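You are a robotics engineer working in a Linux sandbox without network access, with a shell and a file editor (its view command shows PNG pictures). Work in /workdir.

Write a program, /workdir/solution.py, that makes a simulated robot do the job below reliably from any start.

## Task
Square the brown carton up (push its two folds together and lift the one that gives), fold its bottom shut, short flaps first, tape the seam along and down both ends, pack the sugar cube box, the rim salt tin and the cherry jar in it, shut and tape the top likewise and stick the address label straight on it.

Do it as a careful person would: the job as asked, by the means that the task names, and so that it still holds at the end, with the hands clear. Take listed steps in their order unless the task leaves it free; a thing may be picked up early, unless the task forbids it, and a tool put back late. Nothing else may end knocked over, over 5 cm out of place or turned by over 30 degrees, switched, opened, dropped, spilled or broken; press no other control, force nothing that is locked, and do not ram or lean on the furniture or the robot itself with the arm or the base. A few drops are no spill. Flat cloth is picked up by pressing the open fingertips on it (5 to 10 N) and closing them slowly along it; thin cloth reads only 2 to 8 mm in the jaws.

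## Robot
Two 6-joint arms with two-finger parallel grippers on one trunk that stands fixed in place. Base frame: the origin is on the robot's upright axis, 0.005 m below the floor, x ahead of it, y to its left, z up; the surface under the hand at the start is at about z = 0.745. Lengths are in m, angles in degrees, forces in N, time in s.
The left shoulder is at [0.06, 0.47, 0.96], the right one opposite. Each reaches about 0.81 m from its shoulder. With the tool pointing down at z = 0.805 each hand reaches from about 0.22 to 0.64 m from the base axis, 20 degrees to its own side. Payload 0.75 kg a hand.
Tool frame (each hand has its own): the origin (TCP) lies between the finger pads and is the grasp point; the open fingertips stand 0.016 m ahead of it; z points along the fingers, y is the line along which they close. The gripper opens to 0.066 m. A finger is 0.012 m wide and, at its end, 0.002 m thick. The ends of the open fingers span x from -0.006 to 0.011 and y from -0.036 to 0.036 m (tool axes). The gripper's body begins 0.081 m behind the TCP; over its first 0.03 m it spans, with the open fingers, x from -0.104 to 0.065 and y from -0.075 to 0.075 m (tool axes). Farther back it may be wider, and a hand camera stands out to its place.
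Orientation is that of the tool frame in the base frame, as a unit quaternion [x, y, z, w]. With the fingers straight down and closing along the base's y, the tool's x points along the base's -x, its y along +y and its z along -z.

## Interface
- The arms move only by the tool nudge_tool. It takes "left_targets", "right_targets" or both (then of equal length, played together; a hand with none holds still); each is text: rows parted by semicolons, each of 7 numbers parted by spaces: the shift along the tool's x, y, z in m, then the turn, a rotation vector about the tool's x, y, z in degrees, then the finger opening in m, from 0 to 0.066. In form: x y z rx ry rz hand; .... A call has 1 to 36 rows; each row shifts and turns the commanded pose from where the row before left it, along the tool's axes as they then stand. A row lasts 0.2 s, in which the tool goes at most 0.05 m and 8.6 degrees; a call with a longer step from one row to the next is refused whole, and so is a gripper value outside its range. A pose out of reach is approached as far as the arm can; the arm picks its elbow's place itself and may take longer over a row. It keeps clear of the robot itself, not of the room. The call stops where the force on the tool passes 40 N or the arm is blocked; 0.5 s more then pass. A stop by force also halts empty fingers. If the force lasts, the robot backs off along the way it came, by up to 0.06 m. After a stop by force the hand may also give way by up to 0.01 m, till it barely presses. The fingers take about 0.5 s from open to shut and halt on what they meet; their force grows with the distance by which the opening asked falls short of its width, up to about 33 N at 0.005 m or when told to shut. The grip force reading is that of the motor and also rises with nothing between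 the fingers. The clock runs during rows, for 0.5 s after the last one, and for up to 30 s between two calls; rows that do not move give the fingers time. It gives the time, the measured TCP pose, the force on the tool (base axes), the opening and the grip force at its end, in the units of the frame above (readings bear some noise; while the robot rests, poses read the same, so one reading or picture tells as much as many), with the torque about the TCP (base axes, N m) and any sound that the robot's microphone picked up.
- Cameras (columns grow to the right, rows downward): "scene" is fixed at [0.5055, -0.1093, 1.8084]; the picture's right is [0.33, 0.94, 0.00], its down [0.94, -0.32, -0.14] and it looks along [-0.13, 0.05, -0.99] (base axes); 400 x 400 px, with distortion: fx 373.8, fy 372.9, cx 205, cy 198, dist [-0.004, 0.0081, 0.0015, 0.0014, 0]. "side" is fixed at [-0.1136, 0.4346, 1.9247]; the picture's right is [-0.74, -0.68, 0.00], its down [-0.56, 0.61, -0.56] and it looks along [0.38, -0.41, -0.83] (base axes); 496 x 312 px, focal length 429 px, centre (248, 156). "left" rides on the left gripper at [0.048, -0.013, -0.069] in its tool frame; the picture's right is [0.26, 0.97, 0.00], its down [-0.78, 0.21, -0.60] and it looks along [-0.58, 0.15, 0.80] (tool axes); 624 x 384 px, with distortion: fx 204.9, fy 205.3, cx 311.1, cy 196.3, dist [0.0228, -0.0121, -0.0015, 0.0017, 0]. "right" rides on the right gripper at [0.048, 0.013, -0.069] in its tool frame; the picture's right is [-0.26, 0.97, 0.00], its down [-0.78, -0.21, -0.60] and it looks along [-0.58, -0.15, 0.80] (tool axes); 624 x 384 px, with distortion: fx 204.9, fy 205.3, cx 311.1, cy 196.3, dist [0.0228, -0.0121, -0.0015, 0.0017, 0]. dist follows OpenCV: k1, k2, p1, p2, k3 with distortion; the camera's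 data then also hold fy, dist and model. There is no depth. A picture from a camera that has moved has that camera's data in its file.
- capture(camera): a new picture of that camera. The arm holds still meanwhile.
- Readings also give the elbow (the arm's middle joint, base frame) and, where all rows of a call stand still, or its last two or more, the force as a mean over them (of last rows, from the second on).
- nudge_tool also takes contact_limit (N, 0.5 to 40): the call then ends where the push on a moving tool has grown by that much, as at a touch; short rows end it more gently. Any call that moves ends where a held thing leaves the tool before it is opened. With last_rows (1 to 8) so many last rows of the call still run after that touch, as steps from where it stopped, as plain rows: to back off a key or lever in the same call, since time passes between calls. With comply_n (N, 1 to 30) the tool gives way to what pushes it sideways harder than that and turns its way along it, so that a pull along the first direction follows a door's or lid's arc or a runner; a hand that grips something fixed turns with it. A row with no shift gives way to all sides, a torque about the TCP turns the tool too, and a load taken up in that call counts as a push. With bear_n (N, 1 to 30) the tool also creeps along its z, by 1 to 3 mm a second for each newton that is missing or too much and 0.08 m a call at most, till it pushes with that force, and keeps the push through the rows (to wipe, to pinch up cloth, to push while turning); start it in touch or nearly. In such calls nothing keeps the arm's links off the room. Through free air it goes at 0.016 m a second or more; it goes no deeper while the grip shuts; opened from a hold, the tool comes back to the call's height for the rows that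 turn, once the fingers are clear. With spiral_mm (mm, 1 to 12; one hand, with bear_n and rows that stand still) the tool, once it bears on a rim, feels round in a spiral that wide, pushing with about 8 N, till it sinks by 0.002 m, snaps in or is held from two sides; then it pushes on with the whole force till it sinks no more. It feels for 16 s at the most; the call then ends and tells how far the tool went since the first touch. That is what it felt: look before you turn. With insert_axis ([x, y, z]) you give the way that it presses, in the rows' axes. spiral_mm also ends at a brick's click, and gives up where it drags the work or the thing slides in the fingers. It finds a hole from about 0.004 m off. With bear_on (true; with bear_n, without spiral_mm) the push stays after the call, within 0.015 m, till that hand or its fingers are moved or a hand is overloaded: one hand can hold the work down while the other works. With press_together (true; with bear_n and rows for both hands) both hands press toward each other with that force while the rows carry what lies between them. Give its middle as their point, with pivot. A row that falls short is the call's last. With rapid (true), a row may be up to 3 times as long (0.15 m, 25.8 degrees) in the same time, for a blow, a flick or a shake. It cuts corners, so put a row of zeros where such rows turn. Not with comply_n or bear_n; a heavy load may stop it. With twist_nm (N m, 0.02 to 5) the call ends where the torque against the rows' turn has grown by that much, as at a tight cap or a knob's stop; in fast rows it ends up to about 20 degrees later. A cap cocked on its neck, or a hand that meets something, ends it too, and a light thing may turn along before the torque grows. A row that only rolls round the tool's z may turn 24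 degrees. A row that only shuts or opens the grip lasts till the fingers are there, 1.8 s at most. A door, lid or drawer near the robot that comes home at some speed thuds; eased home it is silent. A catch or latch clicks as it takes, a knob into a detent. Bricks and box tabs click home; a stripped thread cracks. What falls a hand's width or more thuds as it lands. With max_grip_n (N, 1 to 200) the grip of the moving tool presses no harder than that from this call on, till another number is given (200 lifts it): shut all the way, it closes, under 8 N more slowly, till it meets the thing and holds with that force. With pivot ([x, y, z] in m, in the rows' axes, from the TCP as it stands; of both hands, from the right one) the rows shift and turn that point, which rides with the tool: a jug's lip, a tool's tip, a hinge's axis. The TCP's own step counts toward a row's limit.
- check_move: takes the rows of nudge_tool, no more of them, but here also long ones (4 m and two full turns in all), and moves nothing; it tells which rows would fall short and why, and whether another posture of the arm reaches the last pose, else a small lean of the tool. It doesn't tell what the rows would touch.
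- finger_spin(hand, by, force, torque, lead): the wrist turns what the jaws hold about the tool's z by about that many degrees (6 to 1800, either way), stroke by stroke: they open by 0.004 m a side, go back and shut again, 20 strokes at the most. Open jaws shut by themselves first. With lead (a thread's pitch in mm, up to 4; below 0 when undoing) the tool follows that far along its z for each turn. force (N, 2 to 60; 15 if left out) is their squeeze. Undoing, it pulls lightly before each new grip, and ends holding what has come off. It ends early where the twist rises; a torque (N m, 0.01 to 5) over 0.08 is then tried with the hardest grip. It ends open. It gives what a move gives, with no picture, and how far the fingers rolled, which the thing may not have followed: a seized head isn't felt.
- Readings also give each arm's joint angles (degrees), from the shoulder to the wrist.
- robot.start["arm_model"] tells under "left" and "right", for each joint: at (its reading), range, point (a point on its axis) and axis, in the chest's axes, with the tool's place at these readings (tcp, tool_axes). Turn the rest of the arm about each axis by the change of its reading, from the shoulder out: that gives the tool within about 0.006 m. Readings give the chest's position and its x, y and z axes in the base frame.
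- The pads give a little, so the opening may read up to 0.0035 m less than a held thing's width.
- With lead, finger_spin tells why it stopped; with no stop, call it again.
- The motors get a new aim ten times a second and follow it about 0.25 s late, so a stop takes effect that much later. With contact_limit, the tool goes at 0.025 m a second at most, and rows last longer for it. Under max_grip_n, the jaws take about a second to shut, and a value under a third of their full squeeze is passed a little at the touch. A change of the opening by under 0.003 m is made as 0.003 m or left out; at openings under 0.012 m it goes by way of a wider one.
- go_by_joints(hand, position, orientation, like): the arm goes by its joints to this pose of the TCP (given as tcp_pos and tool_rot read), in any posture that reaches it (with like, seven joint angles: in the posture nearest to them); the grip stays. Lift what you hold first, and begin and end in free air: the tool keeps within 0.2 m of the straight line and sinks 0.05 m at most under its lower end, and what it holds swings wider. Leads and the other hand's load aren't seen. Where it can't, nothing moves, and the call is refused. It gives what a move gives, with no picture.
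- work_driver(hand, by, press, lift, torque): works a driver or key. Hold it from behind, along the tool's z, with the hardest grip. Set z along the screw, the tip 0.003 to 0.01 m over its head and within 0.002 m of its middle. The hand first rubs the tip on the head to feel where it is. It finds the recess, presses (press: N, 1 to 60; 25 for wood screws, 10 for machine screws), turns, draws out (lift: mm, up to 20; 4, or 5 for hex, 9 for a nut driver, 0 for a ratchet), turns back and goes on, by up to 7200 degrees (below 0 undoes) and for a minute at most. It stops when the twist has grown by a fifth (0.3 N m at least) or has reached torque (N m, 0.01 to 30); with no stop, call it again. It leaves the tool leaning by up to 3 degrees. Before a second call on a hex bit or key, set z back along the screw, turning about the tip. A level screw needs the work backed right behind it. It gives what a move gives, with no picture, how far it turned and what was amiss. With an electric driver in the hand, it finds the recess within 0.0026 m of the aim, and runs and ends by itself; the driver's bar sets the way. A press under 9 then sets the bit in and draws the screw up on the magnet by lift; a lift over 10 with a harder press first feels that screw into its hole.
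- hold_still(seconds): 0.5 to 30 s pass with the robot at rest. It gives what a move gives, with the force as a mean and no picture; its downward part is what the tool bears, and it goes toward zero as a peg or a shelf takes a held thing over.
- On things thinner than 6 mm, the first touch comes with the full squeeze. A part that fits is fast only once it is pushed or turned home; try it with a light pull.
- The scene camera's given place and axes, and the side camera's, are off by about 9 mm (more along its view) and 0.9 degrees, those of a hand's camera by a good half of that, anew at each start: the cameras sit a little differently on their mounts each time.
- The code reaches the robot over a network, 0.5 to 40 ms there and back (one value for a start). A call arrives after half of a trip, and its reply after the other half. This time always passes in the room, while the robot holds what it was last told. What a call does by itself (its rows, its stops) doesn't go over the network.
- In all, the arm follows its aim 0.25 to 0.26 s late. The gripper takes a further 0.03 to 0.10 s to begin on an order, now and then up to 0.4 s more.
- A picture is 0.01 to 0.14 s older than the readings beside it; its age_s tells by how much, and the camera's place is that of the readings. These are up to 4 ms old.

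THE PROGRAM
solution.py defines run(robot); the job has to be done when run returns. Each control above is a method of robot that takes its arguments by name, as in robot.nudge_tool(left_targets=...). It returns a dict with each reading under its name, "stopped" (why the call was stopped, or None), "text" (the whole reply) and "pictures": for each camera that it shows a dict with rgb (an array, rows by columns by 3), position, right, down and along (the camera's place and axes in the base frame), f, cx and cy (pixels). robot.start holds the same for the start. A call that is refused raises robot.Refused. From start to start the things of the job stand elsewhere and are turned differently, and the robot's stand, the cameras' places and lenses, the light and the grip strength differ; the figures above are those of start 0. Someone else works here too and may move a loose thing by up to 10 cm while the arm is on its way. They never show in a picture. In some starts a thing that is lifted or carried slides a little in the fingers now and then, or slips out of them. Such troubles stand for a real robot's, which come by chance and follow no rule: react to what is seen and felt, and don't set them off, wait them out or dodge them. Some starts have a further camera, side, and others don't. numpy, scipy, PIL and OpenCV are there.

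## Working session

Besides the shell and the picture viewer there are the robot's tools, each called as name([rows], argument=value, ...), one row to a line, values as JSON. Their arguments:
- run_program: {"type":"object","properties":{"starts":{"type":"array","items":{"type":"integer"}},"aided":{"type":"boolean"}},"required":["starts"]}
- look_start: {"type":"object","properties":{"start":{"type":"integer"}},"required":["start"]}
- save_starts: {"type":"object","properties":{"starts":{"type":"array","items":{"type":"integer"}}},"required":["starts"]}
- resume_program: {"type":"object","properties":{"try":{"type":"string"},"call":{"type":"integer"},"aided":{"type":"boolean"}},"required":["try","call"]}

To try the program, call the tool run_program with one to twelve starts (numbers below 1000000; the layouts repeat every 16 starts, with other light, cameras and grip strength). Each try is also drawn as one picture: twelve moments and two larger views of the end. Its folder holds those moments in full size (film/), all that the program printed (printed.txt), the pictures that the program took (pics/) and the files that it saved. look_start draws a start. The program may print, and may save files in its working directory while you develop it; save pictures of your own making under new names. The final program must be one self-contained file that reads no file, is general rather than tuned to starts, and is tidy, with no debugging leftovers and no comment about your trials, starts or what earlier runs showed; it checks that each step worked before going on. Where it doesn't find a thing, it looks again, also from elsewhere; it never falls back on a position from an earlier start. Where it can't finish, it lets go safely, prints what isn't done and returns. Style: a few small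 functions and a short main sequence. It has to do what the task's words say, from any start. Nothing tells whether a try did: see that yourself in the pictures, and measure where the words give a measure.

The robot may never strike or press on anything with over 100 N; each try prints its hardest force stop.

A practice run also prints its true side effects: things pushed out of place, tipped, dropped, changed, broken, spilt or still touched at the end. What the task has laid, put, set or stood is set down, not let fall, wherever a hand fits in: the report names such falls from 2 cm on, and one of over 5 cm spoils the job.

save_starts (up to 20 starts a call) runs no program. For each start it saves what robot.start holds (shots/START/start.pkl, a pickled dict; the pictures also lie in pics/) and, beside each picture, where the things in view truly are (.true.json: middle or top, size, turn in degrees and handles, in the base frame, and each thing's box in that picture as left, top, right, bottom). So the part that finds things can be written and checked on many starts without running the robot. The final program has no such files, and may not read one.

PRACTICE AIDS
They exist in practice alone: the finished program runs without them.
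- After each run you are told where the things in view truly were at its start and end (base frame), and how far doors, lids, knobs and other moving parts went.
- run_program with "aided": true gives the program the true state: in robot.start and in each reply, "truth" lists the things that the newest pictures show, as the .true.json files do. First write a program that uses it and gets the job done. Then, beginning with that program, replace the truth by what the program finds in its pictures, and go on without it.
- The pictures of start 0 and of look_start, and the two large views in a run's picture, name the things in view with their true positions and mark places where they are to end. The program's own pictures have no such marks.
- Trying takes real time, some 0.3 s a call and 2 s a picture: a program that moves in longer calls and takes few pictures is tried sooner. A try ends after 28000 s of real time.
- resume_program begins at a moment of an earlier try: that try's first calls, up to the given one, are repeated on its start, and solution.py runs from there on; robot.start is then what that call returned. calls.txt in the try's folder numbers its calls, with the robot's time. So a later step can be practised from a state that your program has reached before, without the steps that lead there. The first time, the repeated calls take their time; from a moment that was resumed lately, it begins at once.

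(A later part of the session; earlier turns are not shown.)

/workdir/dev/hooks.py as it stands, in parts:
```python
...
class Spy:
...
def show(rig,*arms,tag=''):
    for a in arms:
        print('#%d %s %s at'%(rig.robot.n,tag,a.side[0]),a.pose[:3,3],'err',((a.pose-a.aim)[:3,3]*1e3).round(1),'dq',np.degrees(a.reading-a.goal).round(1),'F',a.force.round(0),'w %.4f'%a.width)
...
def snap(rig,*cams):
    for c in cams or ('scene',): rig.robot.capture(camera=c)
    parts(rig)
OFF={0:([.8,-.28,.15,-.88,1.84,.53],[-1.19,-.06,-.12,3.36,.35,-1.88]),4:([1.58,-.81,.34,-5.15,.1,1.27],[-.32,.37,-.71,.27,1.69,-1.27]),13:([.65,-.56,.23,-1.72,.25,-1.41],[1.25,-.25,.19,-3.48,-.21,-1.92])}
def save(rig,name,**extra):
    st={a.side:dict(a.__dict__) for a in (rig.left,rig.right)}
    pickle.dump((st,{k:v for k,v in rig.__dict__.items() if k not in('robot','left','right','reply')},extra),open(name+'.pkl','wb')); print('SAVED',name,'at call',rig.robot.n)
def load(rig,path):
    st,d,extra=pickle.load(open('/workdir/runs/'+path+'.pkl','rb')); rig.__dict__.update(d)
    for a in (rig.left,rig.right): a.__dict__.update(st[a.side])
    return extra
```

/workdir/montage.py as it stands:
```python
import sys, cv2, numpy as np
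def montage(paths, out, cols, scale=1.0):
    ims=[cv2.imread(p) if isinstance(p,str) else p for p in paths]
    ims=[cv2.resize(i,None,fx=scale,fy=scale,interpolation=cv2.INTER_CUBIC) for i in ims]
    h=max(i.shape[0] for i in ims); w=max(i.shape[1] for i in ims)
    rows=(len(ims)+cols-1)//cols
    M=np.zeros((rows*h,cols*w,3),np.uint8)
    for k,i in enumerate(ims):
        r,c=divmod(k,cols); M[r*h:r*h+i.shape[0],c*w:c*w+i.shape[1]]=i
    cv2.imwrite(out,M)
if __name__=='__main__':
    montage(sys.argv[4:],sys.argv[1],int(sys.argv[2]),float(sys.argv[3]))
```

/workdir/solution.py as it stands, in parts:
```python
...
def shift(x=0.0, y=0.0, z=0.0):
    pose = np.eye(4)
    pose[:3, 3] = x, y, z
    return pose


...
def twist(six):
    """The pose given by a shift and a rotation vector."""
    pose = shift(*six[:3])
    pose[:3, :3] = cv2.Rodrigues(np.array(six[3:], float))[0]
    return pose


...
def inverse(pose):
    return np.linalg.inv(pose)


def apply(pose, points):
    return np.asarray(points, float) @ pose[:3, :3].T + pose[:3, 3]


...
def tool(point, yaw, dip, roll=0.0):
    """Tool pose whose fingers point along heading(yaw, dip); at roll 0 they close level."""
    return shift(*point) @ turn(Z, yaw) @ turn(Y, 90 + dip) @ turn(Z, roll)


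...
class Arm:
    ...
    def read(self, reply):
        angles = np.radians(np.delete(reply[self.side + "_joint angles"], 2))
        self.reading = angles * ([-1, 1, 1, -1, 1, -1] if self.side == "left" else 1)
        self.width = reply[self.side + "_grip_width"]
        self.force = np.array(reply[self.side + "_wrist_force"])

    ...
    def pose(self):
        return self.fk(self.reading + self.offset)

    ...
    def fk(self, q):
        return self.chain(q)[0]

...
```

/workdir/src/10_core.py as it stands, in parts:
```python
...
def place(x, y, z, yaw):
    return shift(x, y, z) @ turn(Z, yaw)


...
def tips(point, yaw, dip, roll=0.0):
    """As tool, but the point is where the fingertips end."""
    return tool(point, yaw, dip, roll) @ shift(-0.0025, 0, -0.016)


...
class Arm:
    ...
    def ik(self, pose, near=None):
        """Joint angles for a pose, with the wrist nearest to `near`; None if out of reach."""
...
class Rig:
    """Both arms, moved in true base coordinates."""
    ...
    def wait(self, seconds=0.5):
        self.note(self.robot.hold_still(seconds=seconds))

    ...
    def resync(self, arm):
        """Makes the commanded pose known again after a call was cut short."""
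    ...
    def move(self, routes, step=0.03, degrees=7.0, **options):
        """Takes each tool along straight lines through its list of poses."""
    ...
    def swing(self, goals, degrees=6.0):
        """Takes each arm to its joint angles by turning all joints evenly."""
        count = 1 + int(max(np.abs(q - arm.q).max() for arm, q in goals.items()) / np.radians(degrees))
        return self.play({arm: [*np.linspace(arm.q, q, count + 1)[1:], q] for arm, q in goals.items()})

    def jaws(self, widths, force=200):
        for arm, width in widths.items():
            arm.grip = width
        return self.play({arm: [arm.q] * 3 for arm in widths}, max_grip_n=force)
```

View /workdir/tmp/m.png

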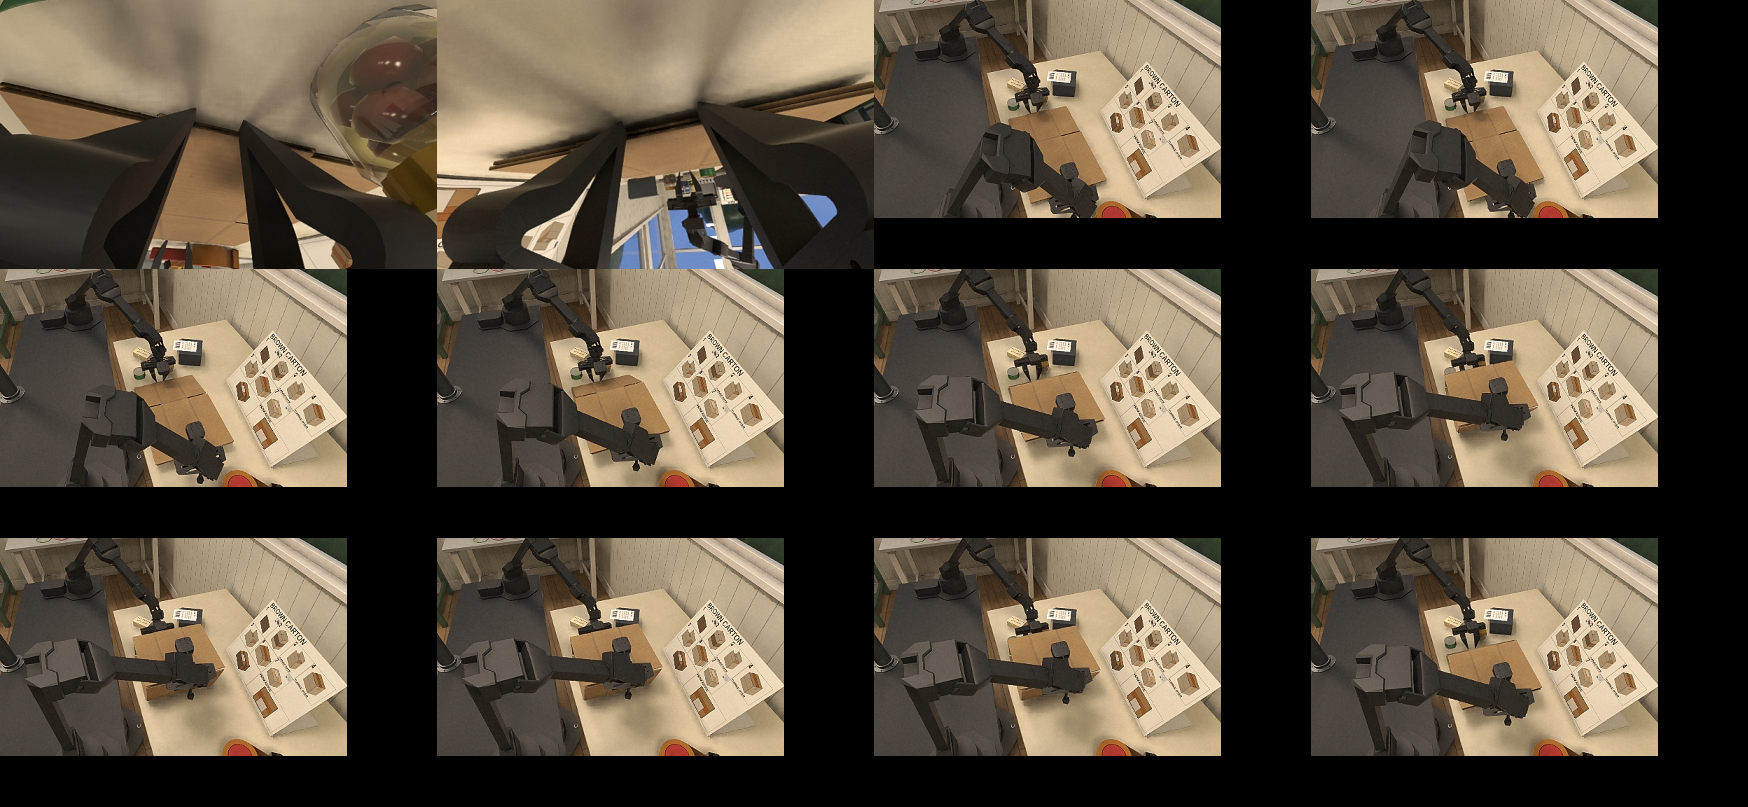

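```bash
cd /workdir; cat > dev/e4.py <<'E'
def run(robot):
    rig=Rig(Spy(robot)); L,R=rig.left,rig.right
    L.offset,R.offset=np.radians(OFF[4]); rig.resync(L); rig.resync(R)
    C=place(.401,-.137,.742,2)   # x toward top, y left
    rig.jaws({L:.03,R:.05})
    l=lambda y,z,d=80: C@tips([-.02,y,z],-90,d)
    r=lambda y,z,d=45: C@tips([-.02,y,z],90,d)
    rig.swing({L:L.ik(l(.135,.12)),R:R.ik(r(-.315,.2,70))})
    rig.move({L:[l(.133,.02),l(.133,0)],R:[r(-.31,.02,55),r(-.31,0.002,55)]})
    def arc(a,rad=.172): return r(-.109-rad*np.cos(np.radians(a)),.002+rad*np.sin(np.radians(a)),55)
    rig.move({R:[arc(0,.167),arc(10,.166),arc(20,.166),arc(30,.168),arc(40,.169),arc(50,.169),arc(60,.169)]},step=.008); show(rig,R); snap(rig,'side')
    rig.move({L:[l(.133,.02),l(.2,.15),l(.3,.2)]}); snap(rig,'side')
    save(rig,'s60')
    for a in (70,80,90,100):
        rig.move({R:[arc(a,.169)]},step=.008); show(rig,R); snap(rig,'side')
    for a in (90,80,70,60,50):
        rig.move({R:[arc(a,.169)]},step=.008); rig.move({R:[arc(a,.181)]},step=.008);  show(rig,R); snap(rig,'side')
    rig.wait(10); snap(rig,'side')
E
cat src/10_core.py dev/hooks.py dev/e4.py > solution.py
cat > last.sh <<'E'
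# usage: last.sh [cols scale [first count]]
cd /workdir; D=$(ls -dt runs/* | head -1); echo $D; cat $D/printed.txt | cut -c1-${W:-260}
[ -n "$1" ] && python3 montage.py tmp/m.png $1 $2 $(ls $D/pics/*.png | grep -v /000_ | tail -n +${3:-1} | head -${4:-12})
true
E
chmod +x last.sh
```

```text
(no output)
```

run_program(starts=[4], aided=true)

```text
start 4: the program ran to its end; ended at 51 s after 34 calls; force stops 0; side effects: none; picture: runs/008_start4/film.png
truly, at the start (base frame, m): brown carton middle [0.401, -0.137, 0.744], turned -88.0 degrees; sugar cube box middle [0.337, 0.19, 0.759], turned 132.0 degrees; brown carton inside top [0.352, -0.139, 0.831], turned -88.0 degrees; rim salt tin middle [0.296, 0.061, 0.759], turned 123.0 degrees; cherry jar middle [0.429, 0.044, 0.772], turned 159.0 degrees; address label middle [0.541, 0.134, 0.817], turned -113.0 degrees; brown carton left bottom flap middle [0.305, -0.105, 0.751], turned to 0.0 degrees (shut 90.0, open 0.0); brown carton front bottom flap middle [0.302, -0.14, 0.744], turned to 0.0 degrees (shut 90.0, open 0.0); brown carton left wall middle [0.4, -0.102, 0.751], turned to 2.0 degrees (shut 90.0, open 0.0); brown carton back bottom flap middle [0.307, -0.31, 0.754], turned to 0.0 degrees (shut 90.0, open 0.0); brown carton back wall middle [0.406, -0.307, 0.754], turned to 178.0 degrees (shut 90.0, open 0.0); brown carton left top flap middle [0.495, -0.099, 0.751], turned to 0.0 degrees (shut 90.0, open 0.0); label feeder middle [0.565, 0.123, 0.78], turned -113.0 degrees; brown carton front top flap middle [0.5, -0.134, 0.744], turned to 0.0 degrees (shut 90.0, open 0.0); brown carton back top flap middle [0.505, -0.304, 0.754], turned to 0.0 degrees (shut 90.0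, open 0.0)
truly, at the end (base frame, m): brown carton middle [0.395, -0.093, 0.744], turned -89.0 degrees; sugar cube box middle [0.337, 0.19, 0.759], turned 132.0 degrees; brown carton inside top [0.346, -0.093, 0.831], turned -89.0 degrees; rim salt tin middle [0.296, 0.061, 0.759], turned 123.0 degrees; cherry jar middle [0.437, 0.053, 0.772], turned 156.0 degrees; address label middle [0.541, 0.134, 0.817], turned -113.0 degrees; brown carton right wall middle [0.399, -0.296, 0.76], turned to 11.1 degrees (shut 90.0, open 0.0); brown carton back wall middle [0.398, -0.259, 0.781], turned to 168.9 degrees (shut 90.0, open 0.0); brown carton right bottom flap middle [0.304, -0.298, 0.76], turned to -0.1 degrees (shut 90.0, open 0.0); brown carton back bottom flap middle [0.299, -0.261, 0.781], turned to 0.0 degrees (shut 90.0, open 0.0); brown carton right top flap middle [0.494, -0.295, 0.76], turned to -0.1 degrees (shut 90.0, open 0.0); brown carton back top flap middle [0.497, -0.258, 0.781], turned to 0.0 degrees (shut 90.0, open 0.0); red tape gun middle [0.472, -0.561, 0.771], turned 12.0 degrees; label feeder middle [0.565, 0.123, 0.78], turned -113.0 degrees; brown carton left wall middle [0.395, -0.056, 0.764], turned to 11.1 degrees (shut 90.0, open 0.0); brown carton left bottom flap middle [0.3, -0.057, 0.764], turned to 0.0 degrees (shut 90.0, open 0.0)
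truly, parts that move: brown carton left bottom flap turns from 90 (shut) to 0 (open) degrees: 0 at the start, 0 to 0 on the way, 0 at the end; brown carton front bottom flap turns from 90 (shut) to 0 (open) degrees: 0 at the start, 0 to 0.2 on the way, 0.2 at the end; brown carton left wall turns from 90 (shut) to 0 (open) degrees: 2 at the start, 2 to 56.7 on the way, 11.1 at the end; brown carton back bottom flap turns from 90 (shut) to 0 (open) degrees: 0 at the start, 0 to 0 on the way, 0 at the end; brown carton back wall turns from 90 (shut) to 0 (open) degrees: 178 at the start, 123.4 to 178 on the way, 168.9 at the end; brown carton left top flap turns from 90 (shut) to 0 (open) degrees: 0 at the start, 0 to 0 on the way, 0 at the end; brown carton front top flap turns from 90 (shut) to 0 (open) degrees: 0 at the start, 0 to 0.1 on the way, 0.1 at the end; brown carton back top flap turns from 90 (shut) to 0 (open) degrees: 0 at the start, 0 to 0 on the way, 0 at the end
#6  r at [ 0.391 -0.351  0.904] err [  3.5 -12.6  -0.4] dq [-1.6 -0.2 -0.2 -1.5 -0.  -0. ] F [  0. -15.  -7.] w 0.0500
   carton [0.401, -0.127, 0.745] -88.0 1 BBF=0 BTF=0 BW=123 FBF=0 FTF=0 LBF=0 LTF=0 LW=56 RBF=0
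   carton [0.395, -0.093, 0.744] -89.0 0 BBF=0 BTF=0 BW=168 LBF=0 LW=11 RBF=0 RTF=0 RW=11
SAVED s60 at call 9
#10  r at [ 0.388 -0.311  0.918] err [1.2 0.5 0.8] dq [ 0.1 -0.1 -0.2 -0.1 -0.2  0.3] F [-1. -1. -8.] w 0.0500
   carton [0.395, -0.093, 0.744] -89.0 0 BBF=0 BTF=0 BW=168 FBF=0 FTF=0 LW=11 RBF=0 RTF=0 RW=11
#12  r at [ 0.389 -0.282  0.927] err [2.5 0.9 2.5] dq [ 0.1 -0.2 -0.4 -0.1 -0.2  0.2] F [-1. -2. -7.] w 0.0500
   carton [0.395, -0.093, 0.744] -89.0 0 BBF=0 BTF=0 BW=168 FBF=0 FTF=0 LW=11 RBF=0 RTF=0 RW=11
#14  r at [ 0.386 -0.254  0.926] err [ 1.  -0.3 -1.6] dq [ 0.   0.2  0.1 -0.  -0.4  0.2] F [-12.  -5.   0.] w 0.0500
   carton [0.395, -0.093, 0.744] -89.0 0 BBF=0 BTF=0 BW=168 FBF=0 FTF=0 LBF=0 LW=11 RBF=0 RTF=0 RW=11
#16  r at [ 0.385 -0.224  0.923] err [ 1.3  0.5 -1.8] dq [ 0.   0.5 -0.2  0.  -0.1  0.1] F [-12.  -5.   0.] w 0.0500
   carton [0.395, -0.093, 0.744] -89.0 0 BBF=0 BTF=0 BW=168 FBF=0 FTF=0 LBF=0 LW=11 RBF=0 RTF=0 RW=11
#19  r at [ 0.386 -0.254  0.941] err [0.5 0.2 1.8] dq [ 0.1 -0.2 -0.2 -0.3 -0.   0.6] F [-0. -0. -8.] w 0.0500
   carton [0.395, -0.093, 0.744] -89.0 0 BBF=0 BTF=0 BW=168 FBF=0 FTF=0 LW=11 RBF=0 RTF=0 RW=11
#22  r at [ 0.387 -0.284  0.939] err [0.5 0.8 1.8] dq [ 0.1 -0.2 -0.1  0.1  0.   0.1] F [-2.  2. -9.] w 0.0500
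   carton [0.395, -0.093, 0.744] -89.0 0 BBF=0 BTF=0 BW=168 FBF=0 FTF=0 LW=11 RBF=0 RTF=0 RW=11
#25  r at [ 0.388 -0.315  0.931] err [1.  0.5 2.1] dq [ 0.   0.  -0.5 -0.1  0.5  0.3] F [-1.  2. -9.] w 0.0500
   carton [0.395, -0.093, 0.744] -89.0 0 BBF=0 BTF=0 BW=168 FBF=0 LBF=0 LW=11 RBF=0 RTF=0 RW=11
#28  r at [ 0.389 -0.344  0.916] err [ 1.  -0.3  0.9] dq [-0.1 -0.  -0.2  0.   0.  -0.1] F [-2.  1. -9.] w 0.0500
   carton [0.395, -0.093, 0.744] -89.0 0 BBF=0 BTF=0 BW=168 LBF=0 LW=11 RBF=0 RTF=0 RW=11
#31  r at [ 0.39  -0.371  0.898] err [ 1.  -0.7  0.9] dq [-0.2 -0.1 -0.1  0.2  0.  -0.2] F [ -1.   2. -10.] w 0.0500
   carton [0.395, -0.093, 0.744] -89.0 0 BBF=0 BTF=0 BW=168 FBF=0 LBF=0 LTF=0 LW=11 RBF=0
   carton [0.395, -0.093, 0.744] -89.0 0 BBF=0 BTF=0 BW=168 FBF=0 LBF=0 LTF=0 LW=11 RBF=0
```

```bash
cd /workdir; ./last.sh 4 0.7 | head -14
```

```text
runs/008_start4
#6  r at [ 0.391 -0.351  0.904] err [  3.5 -12.6  -0.4] dq [-1.6 -0.2 -0.2 -1.5 -0.  -0. ] F [  0. -15.  -7.] w 0.0500
   carton [0.401, -0.127, 0.745] -88.0 1 BBF=0 BTF=0 BW=123 FBF=0 FTF=0 LBF=0 LTF=0 LW=56 RBF=0
   carton [0.395, -0.093, 0.744] -89.0 0 BBF=0 BTF=0 BW=168 LBF=0 LW=11 RBF=0 RTF=0 RW=11
SAVED s60 at call 9
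#10  r at [ 0.388 -0.311  0.918] err [1.2 0.5 0.8] dq [ 0.1 -0.1 -0.2 -0.1 -0.2  0.3] F [-1. -1. -8.] w 0.0500
   carton [0.395, -0.093, 0.744] -89.0 0 BBF=0 BTF=0 BW=168 FBF=0 FTF=0 LW=11 RBF=0 RTF=0 RW=11
#12  r at [ 0.389 -0.282  0.927] err [2.5 0.9 2.5] dq [ 0.1 -0.2 -0.4 -0.1 -0.2  0.2] F [-1. -2. -7.] w 0.0500
   carton [0.395, -0.093, 0.744] -89.0 0 BBF=0 BTF=0 BW=168 FBF=0 FTF=0 LW=11 RBF=0 RTF=0 RW=11
#14  r at [ 0.386 -0.254  0.926] err [ 1.  -0.3 -1.6] dq [ 0.   0.2  0.1 -0.  -0.4  0.2] F [-12.  -5.   0.] w 0.0500
   carton [0.395, -0.093, 0.744] -89.0 0 BBF=0 BTF=0 BW=168 FBF=0 FTF=0 LBF=0 LW=11 RBF=0 RTF=0 RW=11
#16  r at [ 0.385 -0.224  0.923] err [ 1.3  0.5 -1.8] dq [ 0.   0.5 -0.2  0.  -0.1  0.1] F [-12.  -5.   0.] w 0.0500
   carton [0.395, -0.093, 0.744] -89.0 0 BBF=0 BTF=0 BW=168 FBF=0 FTF=0 LBF=0 LW=11 RBF=0 RTF=0 RW=11
#19  r at [ 0.386 -0.254  0.941] err [0.5 0.2 1.8] dq [ 0.1 -0.2 -0.2 -0.3 -0.   0.6] F [-0. -0. -8.] w 0.0500
```

```bash
cd /workdir; cat > src/20_view.py <<'E'


# ---------------------------------------------------------------- cameras

class View:
    """One picture with its lens and its place. A hand camera's place follows its arm's calibration."""

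    def __init__(self, data, arm=None):
        self.rgb, self.arm = data["rgb"], arm
        self.focal = np.array([data["f"], data.get("fy", data["f"])])
        self.centre = np.array([data["cx"], data["cy"]]) - 0.5
        self.dist = np.array(data.get("dist", np.zeros(5)), float)
        self.given = shift(*data["position"])
        axes = np.column_stack([data["right"], data["down"], data["along"]])
        self.given[:3, :3] = Rotation.from_matrix(axes).as_matrix()
        if arm:
            self.reading = arm.reading
            self.on_tool = inverse(arm.fk(arm.reading)) @ self.given
        self.pose = self.calibrated(arm.offset, arm.mount) if arm else self.given

    def calibrated(self, offset, mount):
        return self.arm.fk(self.reading + offset) @ self.on_tool @ twist(mount)

    def project(self, points, pose=None):
        local = apply(inverse(self.pose if pose is None else pose), points)
        x, y = np.moveaxis(local[..., :2] / np.maximum(local[..., 2:], 1e-3), -1, 0)
        k1, k2, p1, p2, k3 = self.dist
        r = np.minimum(x * x + y * y, 4)
        gain = 1 + r * (k1 + r * (k2 + r * k3))
        bent = [x * gain + 2 * p1 * x * y + p2 * (r + 2 * x * x), y * gain + p1 * (r + 2 * y * y) + 2 * p2 * x * y]
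        return np.stack(bent, -1) * self.focal + self.centre

    def rays(self, pixels):
        bent = (np.reshape(pixels, (-1, 1, 2)) - self.centre) / self.focal
        flat = cv2.undistortPoints(bent, np.eye(3), self.dist)[:, 0]
        return np.c_[flat, np.ones(len(flat))] @ self.pose[:3, :3].T

    def drop(self, pixels, z):
        """Where the pixels' rays meet the level plane at height z."""
        rays = self.rays(pixels)
        return self.pose[:3, 3] + rays * ((z - self.pose[2, 3]) / np.minimum(rays[:, 2:], -1e-3))


def look(rig, arm):
    return View(rig.robot.capture(camera=arm.side)["pictures"][arm.side], arm)


def sample(image, pixels):
    return map_coordinates(image, [pixels[..., 1], pixels[..., 0]], order=1, cval=np.nan)
E
cat >> dev/hooks.py <<'E'
def rectify(v,T,xr,yr,res=.001):
    xs=np.arange(*xr,res); ys=np.arange(*yr,res)[::-1]; G=np.stack(np.meshgrid(xs,ys),-1); uv=v.project(apply(T,np.dstack([G,0*G[...,0]]))).astype(np.float32)
    im=cv2.remap(v.rgb[...,::-1].copy(),uv[...,0],uv[...,1],cv2.INTER_CUBIC)
    for x in np.arange(np.ceil(xr[0]/.02),xr[1]/.02):
        i=int(round((x*.02-xr[0])/res))
        for y in np.arange(np.ceil(yr[0]/.02),yr[1]/.02):
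            j=int(round((ys[0]-y*.02)/res)); cv2.drawMarker(im,(i,j),(255,0,0),cv2.MARKER_CROSS,11 if x==y==0 else 3)
            if x==np.ceil(xr[0]/.02): cv2.putText(im,'%d'%(y*2),(i+3,j),0,.35,(255,0,0))
        cv2.putText(im,'%d'%(x*2),(i,10),0,.35,(255,0,0))
    return im
E
cat > dev/lib.py <<'E'
import glob,sys
sys.path.insert(0,'/workdir')
from montage import montage
for f in sorted(glob.glob('/workdir/src/*.py'))+['/workdir/dev/hooks.py']: exec(compile(open(f).read(),f,'exec'))
import json
def truth(s):
    T={}
    for f in glob.glob(f'/workdir/shots/{s}/pics/*.true.json'):
        for t in json.load(open(f))['things']: T[t['name']]=t
    return T
E
cat > dev/e5.py <<'E'
def run(robot):
    rig=Rig(Spy(robot)); L,R=rig.left,rig.right
    L.offset,R.offset=np.radians(OFF[4]); rig.resync(L); rig.resync(R)
    v=look(rig,R); A=v.on_tool[:3,:3].T; R.mount=np.r_[A@[.002,-.0029,-.0013],A@np.radians([.29,-.4,-.04])]
    G=place(.472,-.561,.742,12); ims=[]
    for x,y,z,d in ((-.05,0,.17,100),(.07,0,.17,100),(.14,0,.13,90)):
        rig.move({R:[G@tool([x,y,z],0,d)]}); show(rig,R); v=look(rig,R)
        ims.append(np.hstack([rectify(v,G@shift(z=h),(-.18,.18),(-.08,.08),.0005) for h in (.002,.045 if x<0 else .055)]))
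    cv2.imwrite('gun.png',np.vstack(ims)); print(rig.robot.T['red tape gun'])
    rig.move({R:[G@tool([-.05,-.0185,.12],0,90),G@tool([-.05,-.0185,.029],0,90)]}); show(rig,R); snap(rig,'right')
    rig.jaws({R:0}); show(rig,R);  snap(rig,'right')
    rig.move({R:[G@tool([-.05,-.0185,.2],0,90)]},step=.015); show(rig,R); snap(rig,'right','side'); print(rig.robot.T['red tape gun'],rig.reply['right_ft_torque'])
    save(rig,'gun')
    for T in (tool([.45,-.4,1.05],0,0),tool([.45,-.3,1.0],0,0),tool([.45,-.3,1.05],0,0,40),tool([.45,-.3,1.0],0,0,-40)):
        rig.swing({R:R.ik(T)},4); show(rig,R); snap(rig,'right','side'); print(rig.robot.T['red tape gun'],rig.reply['right_ft_torque'],np.degrees(R.q))
E
cat src/*.py dev/hooks.py dev/e5.py > solution.py
```

```text
(no output)
```

run_program(starts=[4], aided=true)

```text
start 4: the program ran to its end; ended at 32 s after 28 calls; force stops 0; side effects: gift gun is still touched; picture: runs/009_start4/film.png
truly, at the start (base frame, m): brown carton middle [0.401, -0.137, 0.744], turned -88.0 degrees; sugar cube box middle [0.337, 0.19, 0.759], turned 132.0 degrees; brown carton inside top [0.352, -0.139, 0.831], turned -88.0 degrees; rim salt tin middle [0.296, 0.061, 0.759], turned 123.0 degrees; cherry jar middle [0.429, 0.044, 0.772], turned 159.0 degrees; address label middle [0.541, 0.134, 0.817], turned -113.0 degrees; brown carton left bottom flap middle [0.305, -0.105, 0.751], turned to 0.0 degrees (shut 90.0, open 0.0); brown carton front bottom flap middle [0.302, -0.14, 0.744], turned to 0.0 degrees (shut 90.0, open 0.0); brown carton left wall middle [0.4, -0.102, 0.751], turned to 2.0 degrees (shut 90.0, open 0.0); brown carton back bottom flap middle [0.307, -0.31, 0.754], turned to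 0.0 degrees (shut 90.0, open 0.0); brown carton back wall middle [0.406, -0.307, 0.754], turned to 178.0 degrees (shut 90.0, open 0.0); brown carton left top flap middle [0.495, -0.099, 0.751], turned to 0.0 degrees (shut 90.0, open 0.0); label feeder middle [0.565, 0.123, 0.78], turned -113.0 degrees; brown carton front top flap middle [0.5, -0.134, 0.744], turned to 0.0 degrees (shut 90.0, open 0.0); brown carton back top flap middle [0.505, -0.304, 0.754], turned to 0.0 degrees (shut 90.0, open 0.0)
truly, at the end (base frame, m): brown carton middle [0.401, -0.137, 0.744], turned -88.0 degrees; sugar cube box middle [0.337, 0.19, 0.759], turned 132.0 degrees; brown carton inside top [0.352, -0.139, 0.831], turned -88.0 degrees; rim salt tin middle [0.296, 0.061, 0.759], turned 123.0 degrees; cherry jar middle [0.429, 0.044, 0.772], turned 159.0 degrees; address label middle [0.541, 0.134, 0.817], turned -113.0 degrees; red tape gun middle [0.486, -0.258, 1.012], turned 39.0 degrees; brown carton back wall middle [0.406, -0.307, 0.754], turned to 178.0 degrees (shut 90.0, open 0.0); brown carton back top flap middle [0.505, -0.304, 0.754], turned to 0.0 degrees (shut 90.0, open 0.0); brown carton back bottom flap middle [0.307, -0.31, 0.754], turned to 0.0 degrees (shut 90.0, open 0.0); brown carton front top flap middle [0.5, -0.134, 0.744], turned to 0.0 degrees (shut 90.0, open 0.0); brown carton left wall middle [0.4, -0.102, 0.751], turned to 2.0 degrees (shut 90.0, open 0.0); brown carton left top flap middle [0.495, -0.099, 0.751], turned to 0.0 degrees (shut 90.0, open 0.0); brown carton front bottom flap middle [0.302, -0.14, 0.744], turned to 0.0 degrees (shut 90.0, open 0.0); brown carton left bottom flap middle [0.305, -0.105, 0.751], turned to 0.0 degrees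 (shut 90.0, open 0.0); leaflet middle [0.762, -0.295, 0.875], turned -93.0 degrees
truly, parts that move: brown carton left bottom flap turns from 90 (shut) to 0 (open) degrees: 0 at the start, 0 to 0 on the way, 0 at the end; brown carton front bottom flap turns from 90 (shut) to 0 (open) degrees: 0 at the start, 0 to 0 on the way, 0 at the end; brown carton left wall turns from 90 (shut) to 0 (open) degrees: 2 at the start, 2 to 2 on the way, 2 at the end; brown carton back bottom flap turns from 90 (shut) to 0 (open) degrees: 0 at the start, 0 to 0 on the way, 0 at the end; brown carton back wall turns from 90 (shut) to 0 (open) degrees: 178 at the start, 178 to 178 on the way, 178 at the end; brown carton left top flap turns from 90 (shut) to 0 (open) degrees: 0 at the start, 0 to 0 on the way, 0 at the end; brown carton front top flap turns from 90 (shut) to 0 (open) degrees: 0 at the start, 0 to 0 on the way, 0 at the end; brown carton back top flap turns from 90 (shut) to 0 (open) degrees: 0 at the start, 0 to 0 on the way, 0 at the end
LW=2 RTF=0 RW=2
#12  r at [ 0.425 -0.589  0.769] err [-2.   0.6 -1.7] dq [-0.1  0.1  0.2  0.2 -0.  -0. ] F [ 8. -2.  6.] w 0.0218
   carton [0.401, -0.137, 0.744] -88.0 0 BBF=0 BTF=0 BW=178 FBF=0 LBF=0 LTF=0 LW=2 RW=2
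#14  r at [ 0.426 -0.589  0.938] err [-1.2  0.1 -4.3] dq [-0.2  0.6  0.1  0.3  0.2 -0.4] F [  0.   1. -14.] w 0.0218
   carton [0.401, -0.137, 0.744] -88.0 0 BBF=0 BTF=0 BW=178 LBF=0 LW=2 RBF=0 RTF=0 RW=2
{'name': 'red tape gun', 'centre': [0.469, -0.56, 0.901], 'size': [0.307, 0.125, 0.058], 'yaw': 13.0, 'tilt': 40, 'foot_top_z': [0.779, 1.023], 'handles': [[0.403, -0.594, 0.961]], 'n': 16} [-0.21, -0.05, 0.01]
SAVED gun at call 16
#17  r at [ 0.449 -0.399  1.044] err [-1.1  0.9 -6.2] dq [ 0.4  0.4  0.3  0.8  0.3 -0.7] F [15.  4. -9.] w 0.0218
   carton [0.401, -0.137, 0.744] -88.0 0 BBF=0 BTF=0 BW=178 FTF=0 LBF=0 LTF=0 LW=2
{'name': 'red tape gun', 'centre': [0.487, -0.383, 1.086], 'size': [0.307, 0.125, 0.058], 'yaw': 0.0, 'tilt': 49, 'foot_top_z': [0.95, 1.222], 'handles': [[0.426, -0.401, 1.015]], 'n': 19} [-0.18, 0.55, 0.22] [ 20.169 -12.289 148.289  27.05  -49.302 -18.416]
#20  r at [ 0.45  -0.301  0.992] err [-0.1 -0.7 -8.2] dq [-0.2  0.8  0.3 -0.2  0.3  0.1] F [ -7. -10.   2.] w 0.0218
   carton [0.401, -0.137, 0.744] -88.0 0 BBF=0 BTF=0 BW=178 FBF=0 FTF=0 LBF=0 LTF=0 LW=2
{'name': 'red tape gun', 'centre': [0.487, -0.285, 1.035], 'size': [0.307, 0.125, 0.058], 'yaw': 1.0, 'tilt': 49, 'foot_top_z': [0.899, 1.172], 'handles': [[0.426, -0.304, 0.965]], 'n': 22} [-0.11, 0.51, 0.27] [ 41.759   6.259 140.783  46.777 -66.057 -23.355]
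#23  r at [ 0.45  -0.299  1.044] err [ 0.2  1.2 -5.5] dq [ 0.1  0.5 -0.   0.4  0.5  0. ] F [ -1.   0. -16.] w 0.0218
   carton [0.401, -0.137, 0.744] -88.0 0 BBF=0 BTF=0 BW=178 FBF=0 FTF=0 LTF=0 LW=2
{'name': 'red tape gun', 'centre': [0.488, -0.317, 1.088], 'size': [0.307, 0.125, 0.058], 'yaw': -37.0, 'tilt': 60, 'foot_top_z': [0.944, 1.231], 'handles': [[0.427, -0.284, 1.022]], 'n': 25} [-0.01, -0.2, -0.08] [ 41.759  -3.036 138.198  51.542 -58.266   6.486]
#26  r at [ 0.449 -0.299  0.992] err [-1.   0.7 -8.5] dq [ 0.1  0.8  0.3 -0.   0.3 -0.7] F [2. 2. 2.] w 0.0218
   carton [0.401, -0.137, 0.744] -88.0 0 BBF=0 BTF=0 BW=178 FBF=0 FTF=0 LBF=0 LTF=0 LW=2
{'name': 'red tape gun', 'centre': [0.486, -0.258, 1.012], 'size': [0.307, 0.125, 0.058], 'yaw': 39.0, 'tilt': 61, 'foot_top_z': [0.87, 1.154], 'handles': [[0.426, -0.319, 0.971]], 'n': 28} [-0.17, 0.56, 0.15] [ 41.759   6.259 140.783  46.777 -66.057 -63.355]
```

```bash
cd /workdir; ./last.sh 4 0.6 5 | grep -v carton | head -9; cp $(ls -dt runs/* | head -1)/gun.png tmp/m2.png
```

```text
runs/009_start4
#4  r at [ 0.424 -0.572  0.911] err [ 0.9 -0.6 -0.6] dq [ 0.   0.2 -0.2 -0.2 -0.1 -0. ] F [-13.   3.  -0.] w 0.0659
#6  r at [ 0.539 -0.547  0.912] err [-1.1 -0.3 -0.4] dq [-0.1 -0.1  0.3  0.2 -0.1 -0.3] F [-22.   2.  -4.] w 0.0659
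#8  r at [ 0.609 -0.533  0.873] err [ 0.4 -1.2  1.5] dq [-0.1 -0.3  0.2 -0.1 -0.3 -0.1] F [-24.   3.   0.] w 0.0659
{'name': 'red tape gun', 'centre': [0.472, -0.561, 0.771], 'size': [0.307, 0.125, 0.058], 'yaw': 12.0, 'tilt': 0, 'foot_top_z': [0.742, 0.8], 'handles': [[0.384, -0.598, 0.771]], 'n': 9}
#10  r at [ 0.426 -0.589  0.771] err [-1.4  0.4 -0.3] dq [-0.1 -0.1  0.2  0.2 -0.  -0. ] F [ 4. -0.  5.] w 0.0659
#12  r at [ 0.425 -0.589  0.769] err [-2.   0.6 -1.7] dq [-0.1  0.1  0.2  0.2 -0.  -0. ] F [ 8. -2.  6.] w 0.0218
#14  r at [ 0.426 -0.589  0.938] err [-1.2  0.1 -4.3] dq [-0.2  0.6  0.1  0.3  0.2 -0.4] F [  0.   1. -14.] w 0.0218
{'name': 'red tape gun', 'centre': [0.469, -0.56, 0.901], 'size': [0.307, 0.125, 0.058], 'yaw': 13.0, 'tilt': 40, 'foot_top_z': [0.779, 1.023], 'handles': [[0.403, -0.594, 0.961]], 'n': 16} [-0.21, -0.05, 0.01]
```

View /workdir/tmp/m.png

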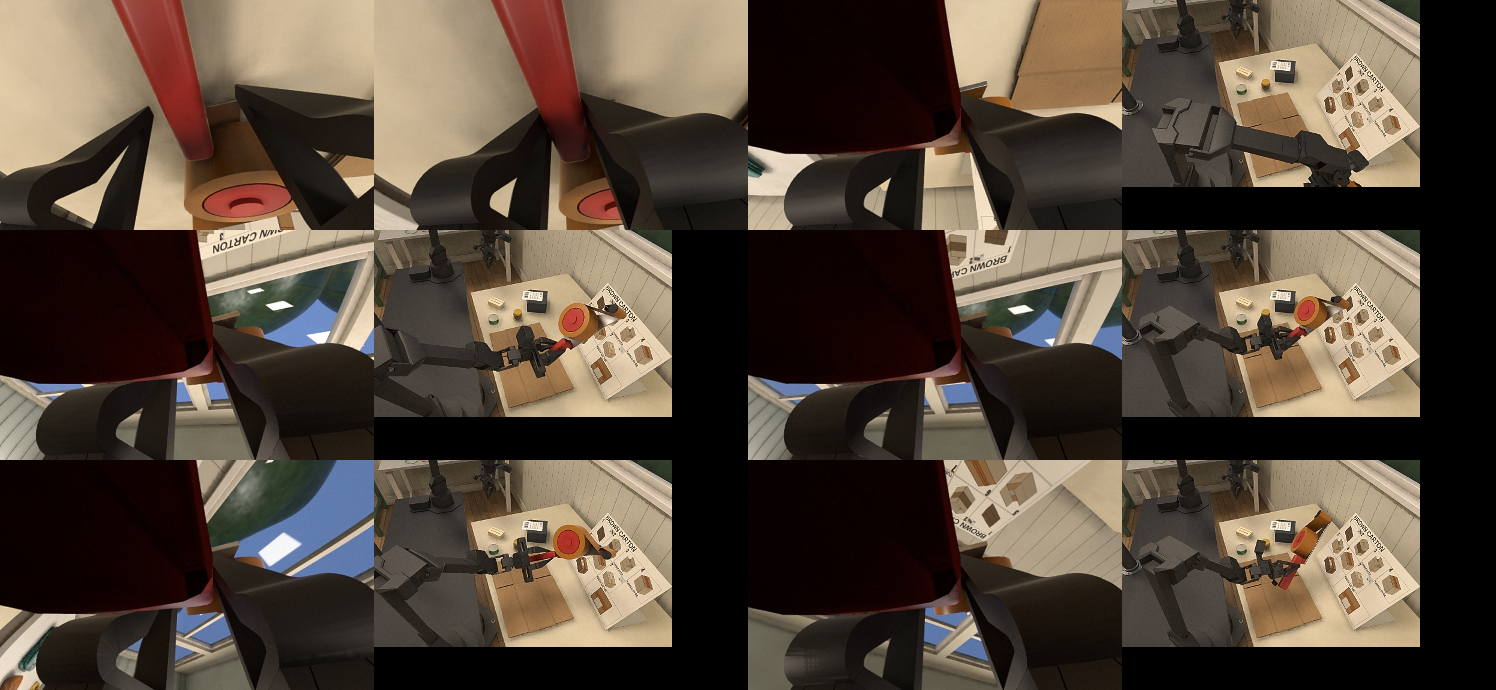

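View /workdir/tmp/m2.png

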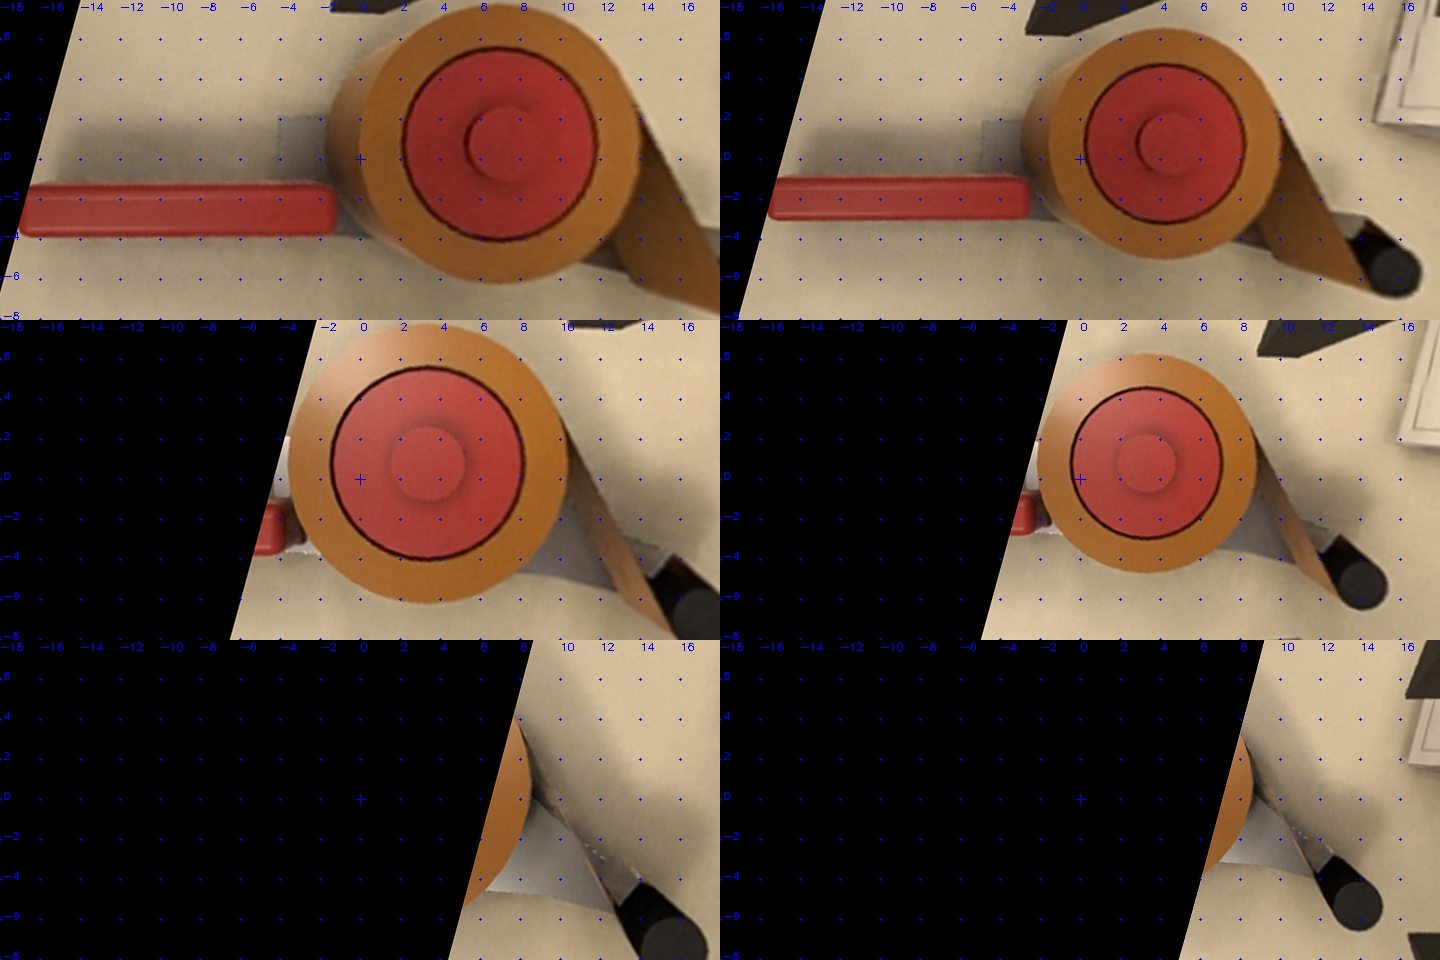

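```bash
cd /workdir; cat >> dev/hooks.py <<'E'
def gun_true(rig,cam='right'):
    rig.robot.capture(camera=cam); t=rig.robot.T['red tape gun']; print('   gun',t['centre'],t['yaw'],t['tilt'],t['foot_top_z'],t['handles'],'fresh' if t['n']==rig.robot.n else 'OLD'); return t
E
cat > dev/e5.py <<'E'
def run(robot):
    rig=Rig(Spy(robot)); L,R=rig.left,rig.right
    L.offset,R.offset=np.radians(OFF[4]); rig.resync(L); rig.resync(R)
    G=place(.472,-.561,.742,12)
    for x,z,d in ((-.038,.004,90),(-.038,.014,90),(-.030,.006,65),(-.030,.014,65),(-.030,.014,45),(-.030,.007,48),(-.034,.02,40)):
        T=G@tips([x,-.019,z],0,d); print(x,z,d)
        R.grip=.04
        rig.move({R:[shift(z=.08)@T,T]}); rig.jaws({R:0})
        rig.move({R:[shift(z=.06)@T]},step=.008); show(rig,R); print(rig.reply['right_gripper_force']); gun_true(rig)
        rig.move({R:[T]},step=.008); rig.jaws({R:.04}); rig.move({R:[shift(z=.08)@T]}); t=gun_true(rig)
        G=place(*t['centre'][:2],.742,t['yaw'])
E
cat src/*.py dev/hooks.py dev/e5.py > solution.py
```

```text
(no output)
```

run_program(starts=[4], aided=true)

```text
start 4: the program ran to its end; ended at 83 s after 58 calls; force stops 0; side effects: none; picture: runs/010_start4/film.png
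truly, at the start (base frame, m): brown carton middle [0.401, -0.137, 0.744], turned -88.0 degrees; sugar cube box middle [0.337, 0.19, 0.759], turned 132.0 degrees; brown carton inside top [0.352, -0.139, 0.831], turned -88.0 degrees; rim salt tin middle [0.296, 0.061, 0.759], turned 123.0 degrees; cherry jar middle [0.429, 0.044, 0.772], turned 159.0 degrees; address label middle [0.541, 0.134, 0.817], turned -113.0 degrees; brown carton left bottom flap middle [0.305, -0.105, 0.751], turned to 0.0 degrees (shut 90.0, open 0.0); brown carton front bottom flap middle [0.302, -0.14, 0.744], turned to 0.0 degrees (shut 90.0, open 0.0); brown carton left wall middle [0.4, -0.102, 0.751], turned to 2.0 degrees (shut 90.0, open 0.0); brown carton back bottom flap middle [0.307, -0.31, 0.754], turned to 0.0 degrees (shut 90.0, open 0.0); brown carton back wall middle [0.406, -0.307, 0.754], turned to 178.0 degrees (shut 90.0, open 0.0); brown carton left top flap middle [0.495, -0.099, 0.751], turned to 0.0 degrees (shut 90.0, open 0.0); label feeder middle [0.565, 0.123, 0.78], turned -113.0 degrees; brown carton front top flap middle [0.5, -0.134, 0.744], turned to 0.0 degrees (shut 90.0, open 0.0); brown carton back top flap middle [0.505, -0.304, 0.754], turned to 0.0 degrees (shut 90.0, open 0.0)
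truly, at the end (base frame, m): brown carton middle [0.401, -0.137, 0.744], turned -88.0 degrees; sugar cube box middle [0.337, 0.19, 0.759], turned 132.0 degrees; brown carton inside top [0.352, -0.139, 0.831], turned -88.0 degrees; rim salt tin middle [0.296, 0.061, 0.759], turned 123.0 degrees; cherry jar middle [0.429, 0.044, 0.772], turned 159.0 degrees; address label middle [0.541, 0.134, 0.817], turned -113.0 degrees; red tape gun middle [0.489, -0.565, 0.771], turned 11.0 degrees; brown carton right top flap middle [0.502, -0.339, 0.747], turned to -0.0 degrees (shut 90.0, open 0.0); brown carton back wall middle [0.406, -0.307, 0.754], turned to 178.0 degrees (shut 90.0, open 0.0); brown carton back top flap middle [0.505, -0.304, 0.754], turned to 0.0 degrees (shut 90.0, open 0.0); brown carton back bottom flap middle [0.307, -0.31, 0.754], turned to 0.0 degrees (shut 90.0, open 0.0); label feeder middle [0.565, 0.123, 0.78], turned -113.0 degrees; brown carton left bottom flap middle [0.305, -0.105, 0.751], turned to 0.0 degrees (shut 90.0, open 0.0); brown carton left wall middle [0.4, -0.102, 0.751], turned to 2.0 degrees (shut 90.0, open 0.0); brown carton front bottom flap middle [0.302, -0.14, 0.744], turned to 0.0 degrees (shut 90.0, open 0.0); leaflet middle [0.762, -0.295, 0.875], turned -93.0 degrees
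truly, parts that move: brown carton left bottom flap turns from 90 (shut) to 0 (open) degrees: 0 at the start, 0 to 0 on the way, 0 at the end; brown carton front bottom flap turns from 90 (shut) to 0 (open) degrees: 0 at the start, 0 to 0 on the way, 0 at the end; brown carton left wall turns from 90 (shut) to 0 (open) degrees: 2 at the start, 2 to 2 on the way, 2 at the end; brown carton back bottom flap turns from 90 (shut) to 0 (open) degrees: 0 at the start, 0 to 0 on the way, 0 at the end; brown carton back wall turns from 90 (shut) to 0 (open) degrees: 178 at the start, 178 to 178 on the way, 178 at the end; brown carton left top flap turns from 90 (shut) to 0 (open) degrees: 0 at the start, 0 to 0 on the way, 0 at the end; brown carton front top flap turns from 90 (shut) to 0 (open) degrees: 0 at the start, 0 to 0 on the way, 0 at the end; brown carton back top flap turns from 90 (shut) to 0 (open) degrees: 0 at the start, 0 to 0 on the way, 0 at the end
-0.038 0.004 90
#5  r at [ 0.44  -0.588  0.82 ] err [-1.  -0.8 -2.4] dq [-0.1  0.4 -0.1 -0.   0.2 -0.4] F [ -2.   1. -13.] w 0.0218
20.5
   gun [0.479, -0.56, 0.814] 13.0 18 [0.74, 0.889] [[0.396, -0.596, 0.843]] fresh
   gun [0.475, -0.561, 0.771] 12.0 0 [0.742, 0.8] [[0.388, -0.598, 0.771]] fresh
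-0.038 0.014 90
#13  r at [ 0.443 -0.587  0.83 ] err [-1.1  0.4 -2.3] dq [ 0.   0.4 -0.1 -0.   0.2  0.1] F [ -2.   0. -14.] w 0.0218
20.0
   gun [0.477, -0.56, 0.816] 12.0 18 [0.74, 0.892] [[0.394, -0.596, 0.845]] fresh
   gun [0.476, -0.561, 0.771] 12.0 0 [0.742, 0.8] [[0.388, -0.597, 0.771]] fresh
-0.03 0.006 65
#21  r at [ 0.444 -0.587  0.82 ] err [-2.6 -0.3 -4. ] dq [-0.1  0.5 -0.1 -0.9  0.4  0.8] F [ -1.   2. -15.] w 0.0218
19.7
   gun [0.479, -0.56, 0.817] 12.0 12 [0.755, 0.879] [[0.394, -0.597, 0.837]] fresh
   gun [0.477, -0.561, 0.771] 13.0 0 [0.742, 0.8] [[0.389, -0.598, 0.771]] fresh
-0.03 0.014 65
#29  r at [ 0.445 -0.588  0.828] err [-2.3 -1.2 -3.6] dq [-0.3  0.5 -0.2 -0.8  0.5  0.5] F [ -2.   1. -15.] w 0.0218
20.1
   gun [0.48, -0.561, 0.818] 13.0 16 [0.749, 0.888] [[0.396, -0.599, 0.843]] fresh
   gun [0.477, -0.562, 0.771] 14.0 0 [0.742, 0.8] [[0.39, -0.601, 0.771]] fresh
-0.03 0.014 45
#37  r at [ 0.44  -0.591  0.824] err [-2.8 -1.3 -4.6] dq [-0.2  0.4  0.2  0.2 -0.5 -0.6] F [  9.  -7. -16.] w 0.0218
20.0
   gun [0.475, -0.564, 0.83] 14.0 5 [0.787, 0.872] [[0.389, -0.603, 0.821]] fresh
   gun [0.48, -0.564, 0.771] 13.0 0 [0.742, 0.8] [[0.393, -0.602, 0.771]] fresh
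-0.03 0.007 48
#45  r at [ 0.443 -0.59   0.817] err [-3.   1.7 -5.3] dq [ 0.2  0.5  0.2 -0.4 -0.4 -0.1] F [  9.  -6. -14.] w 0.0218
20.0
   gun [0.478, -0.562, 0.826] 13.0 4 [0.785, 0.866] [[0.391, -0.6, 0.819]] fresh
   gun [0.485, -0.564, 0.771] 12.0 0 [0.742, 0.8] [[0.397, -0.6, 0.771]] fresh
-0.034 0.02 40
#53  r at [ 0.442 -0.591  0.828] err [-3.4  1.  -6. ] dq [-0.1  0.6  0.1 -0.9 -0.4  0.4] F [  8.  -4. -16.] w 0.0218
20.0
   gun [0.482, -0.563, 0.825] 12.0 5 [0.784, 0.867] [[0.394, -0.6, 0.818]] fresh
   gun [0.489, -0.565, 0.771] 11.0 0 [0.742, 0.8] [[0.401, -0.6, 0.771]] fresh
```

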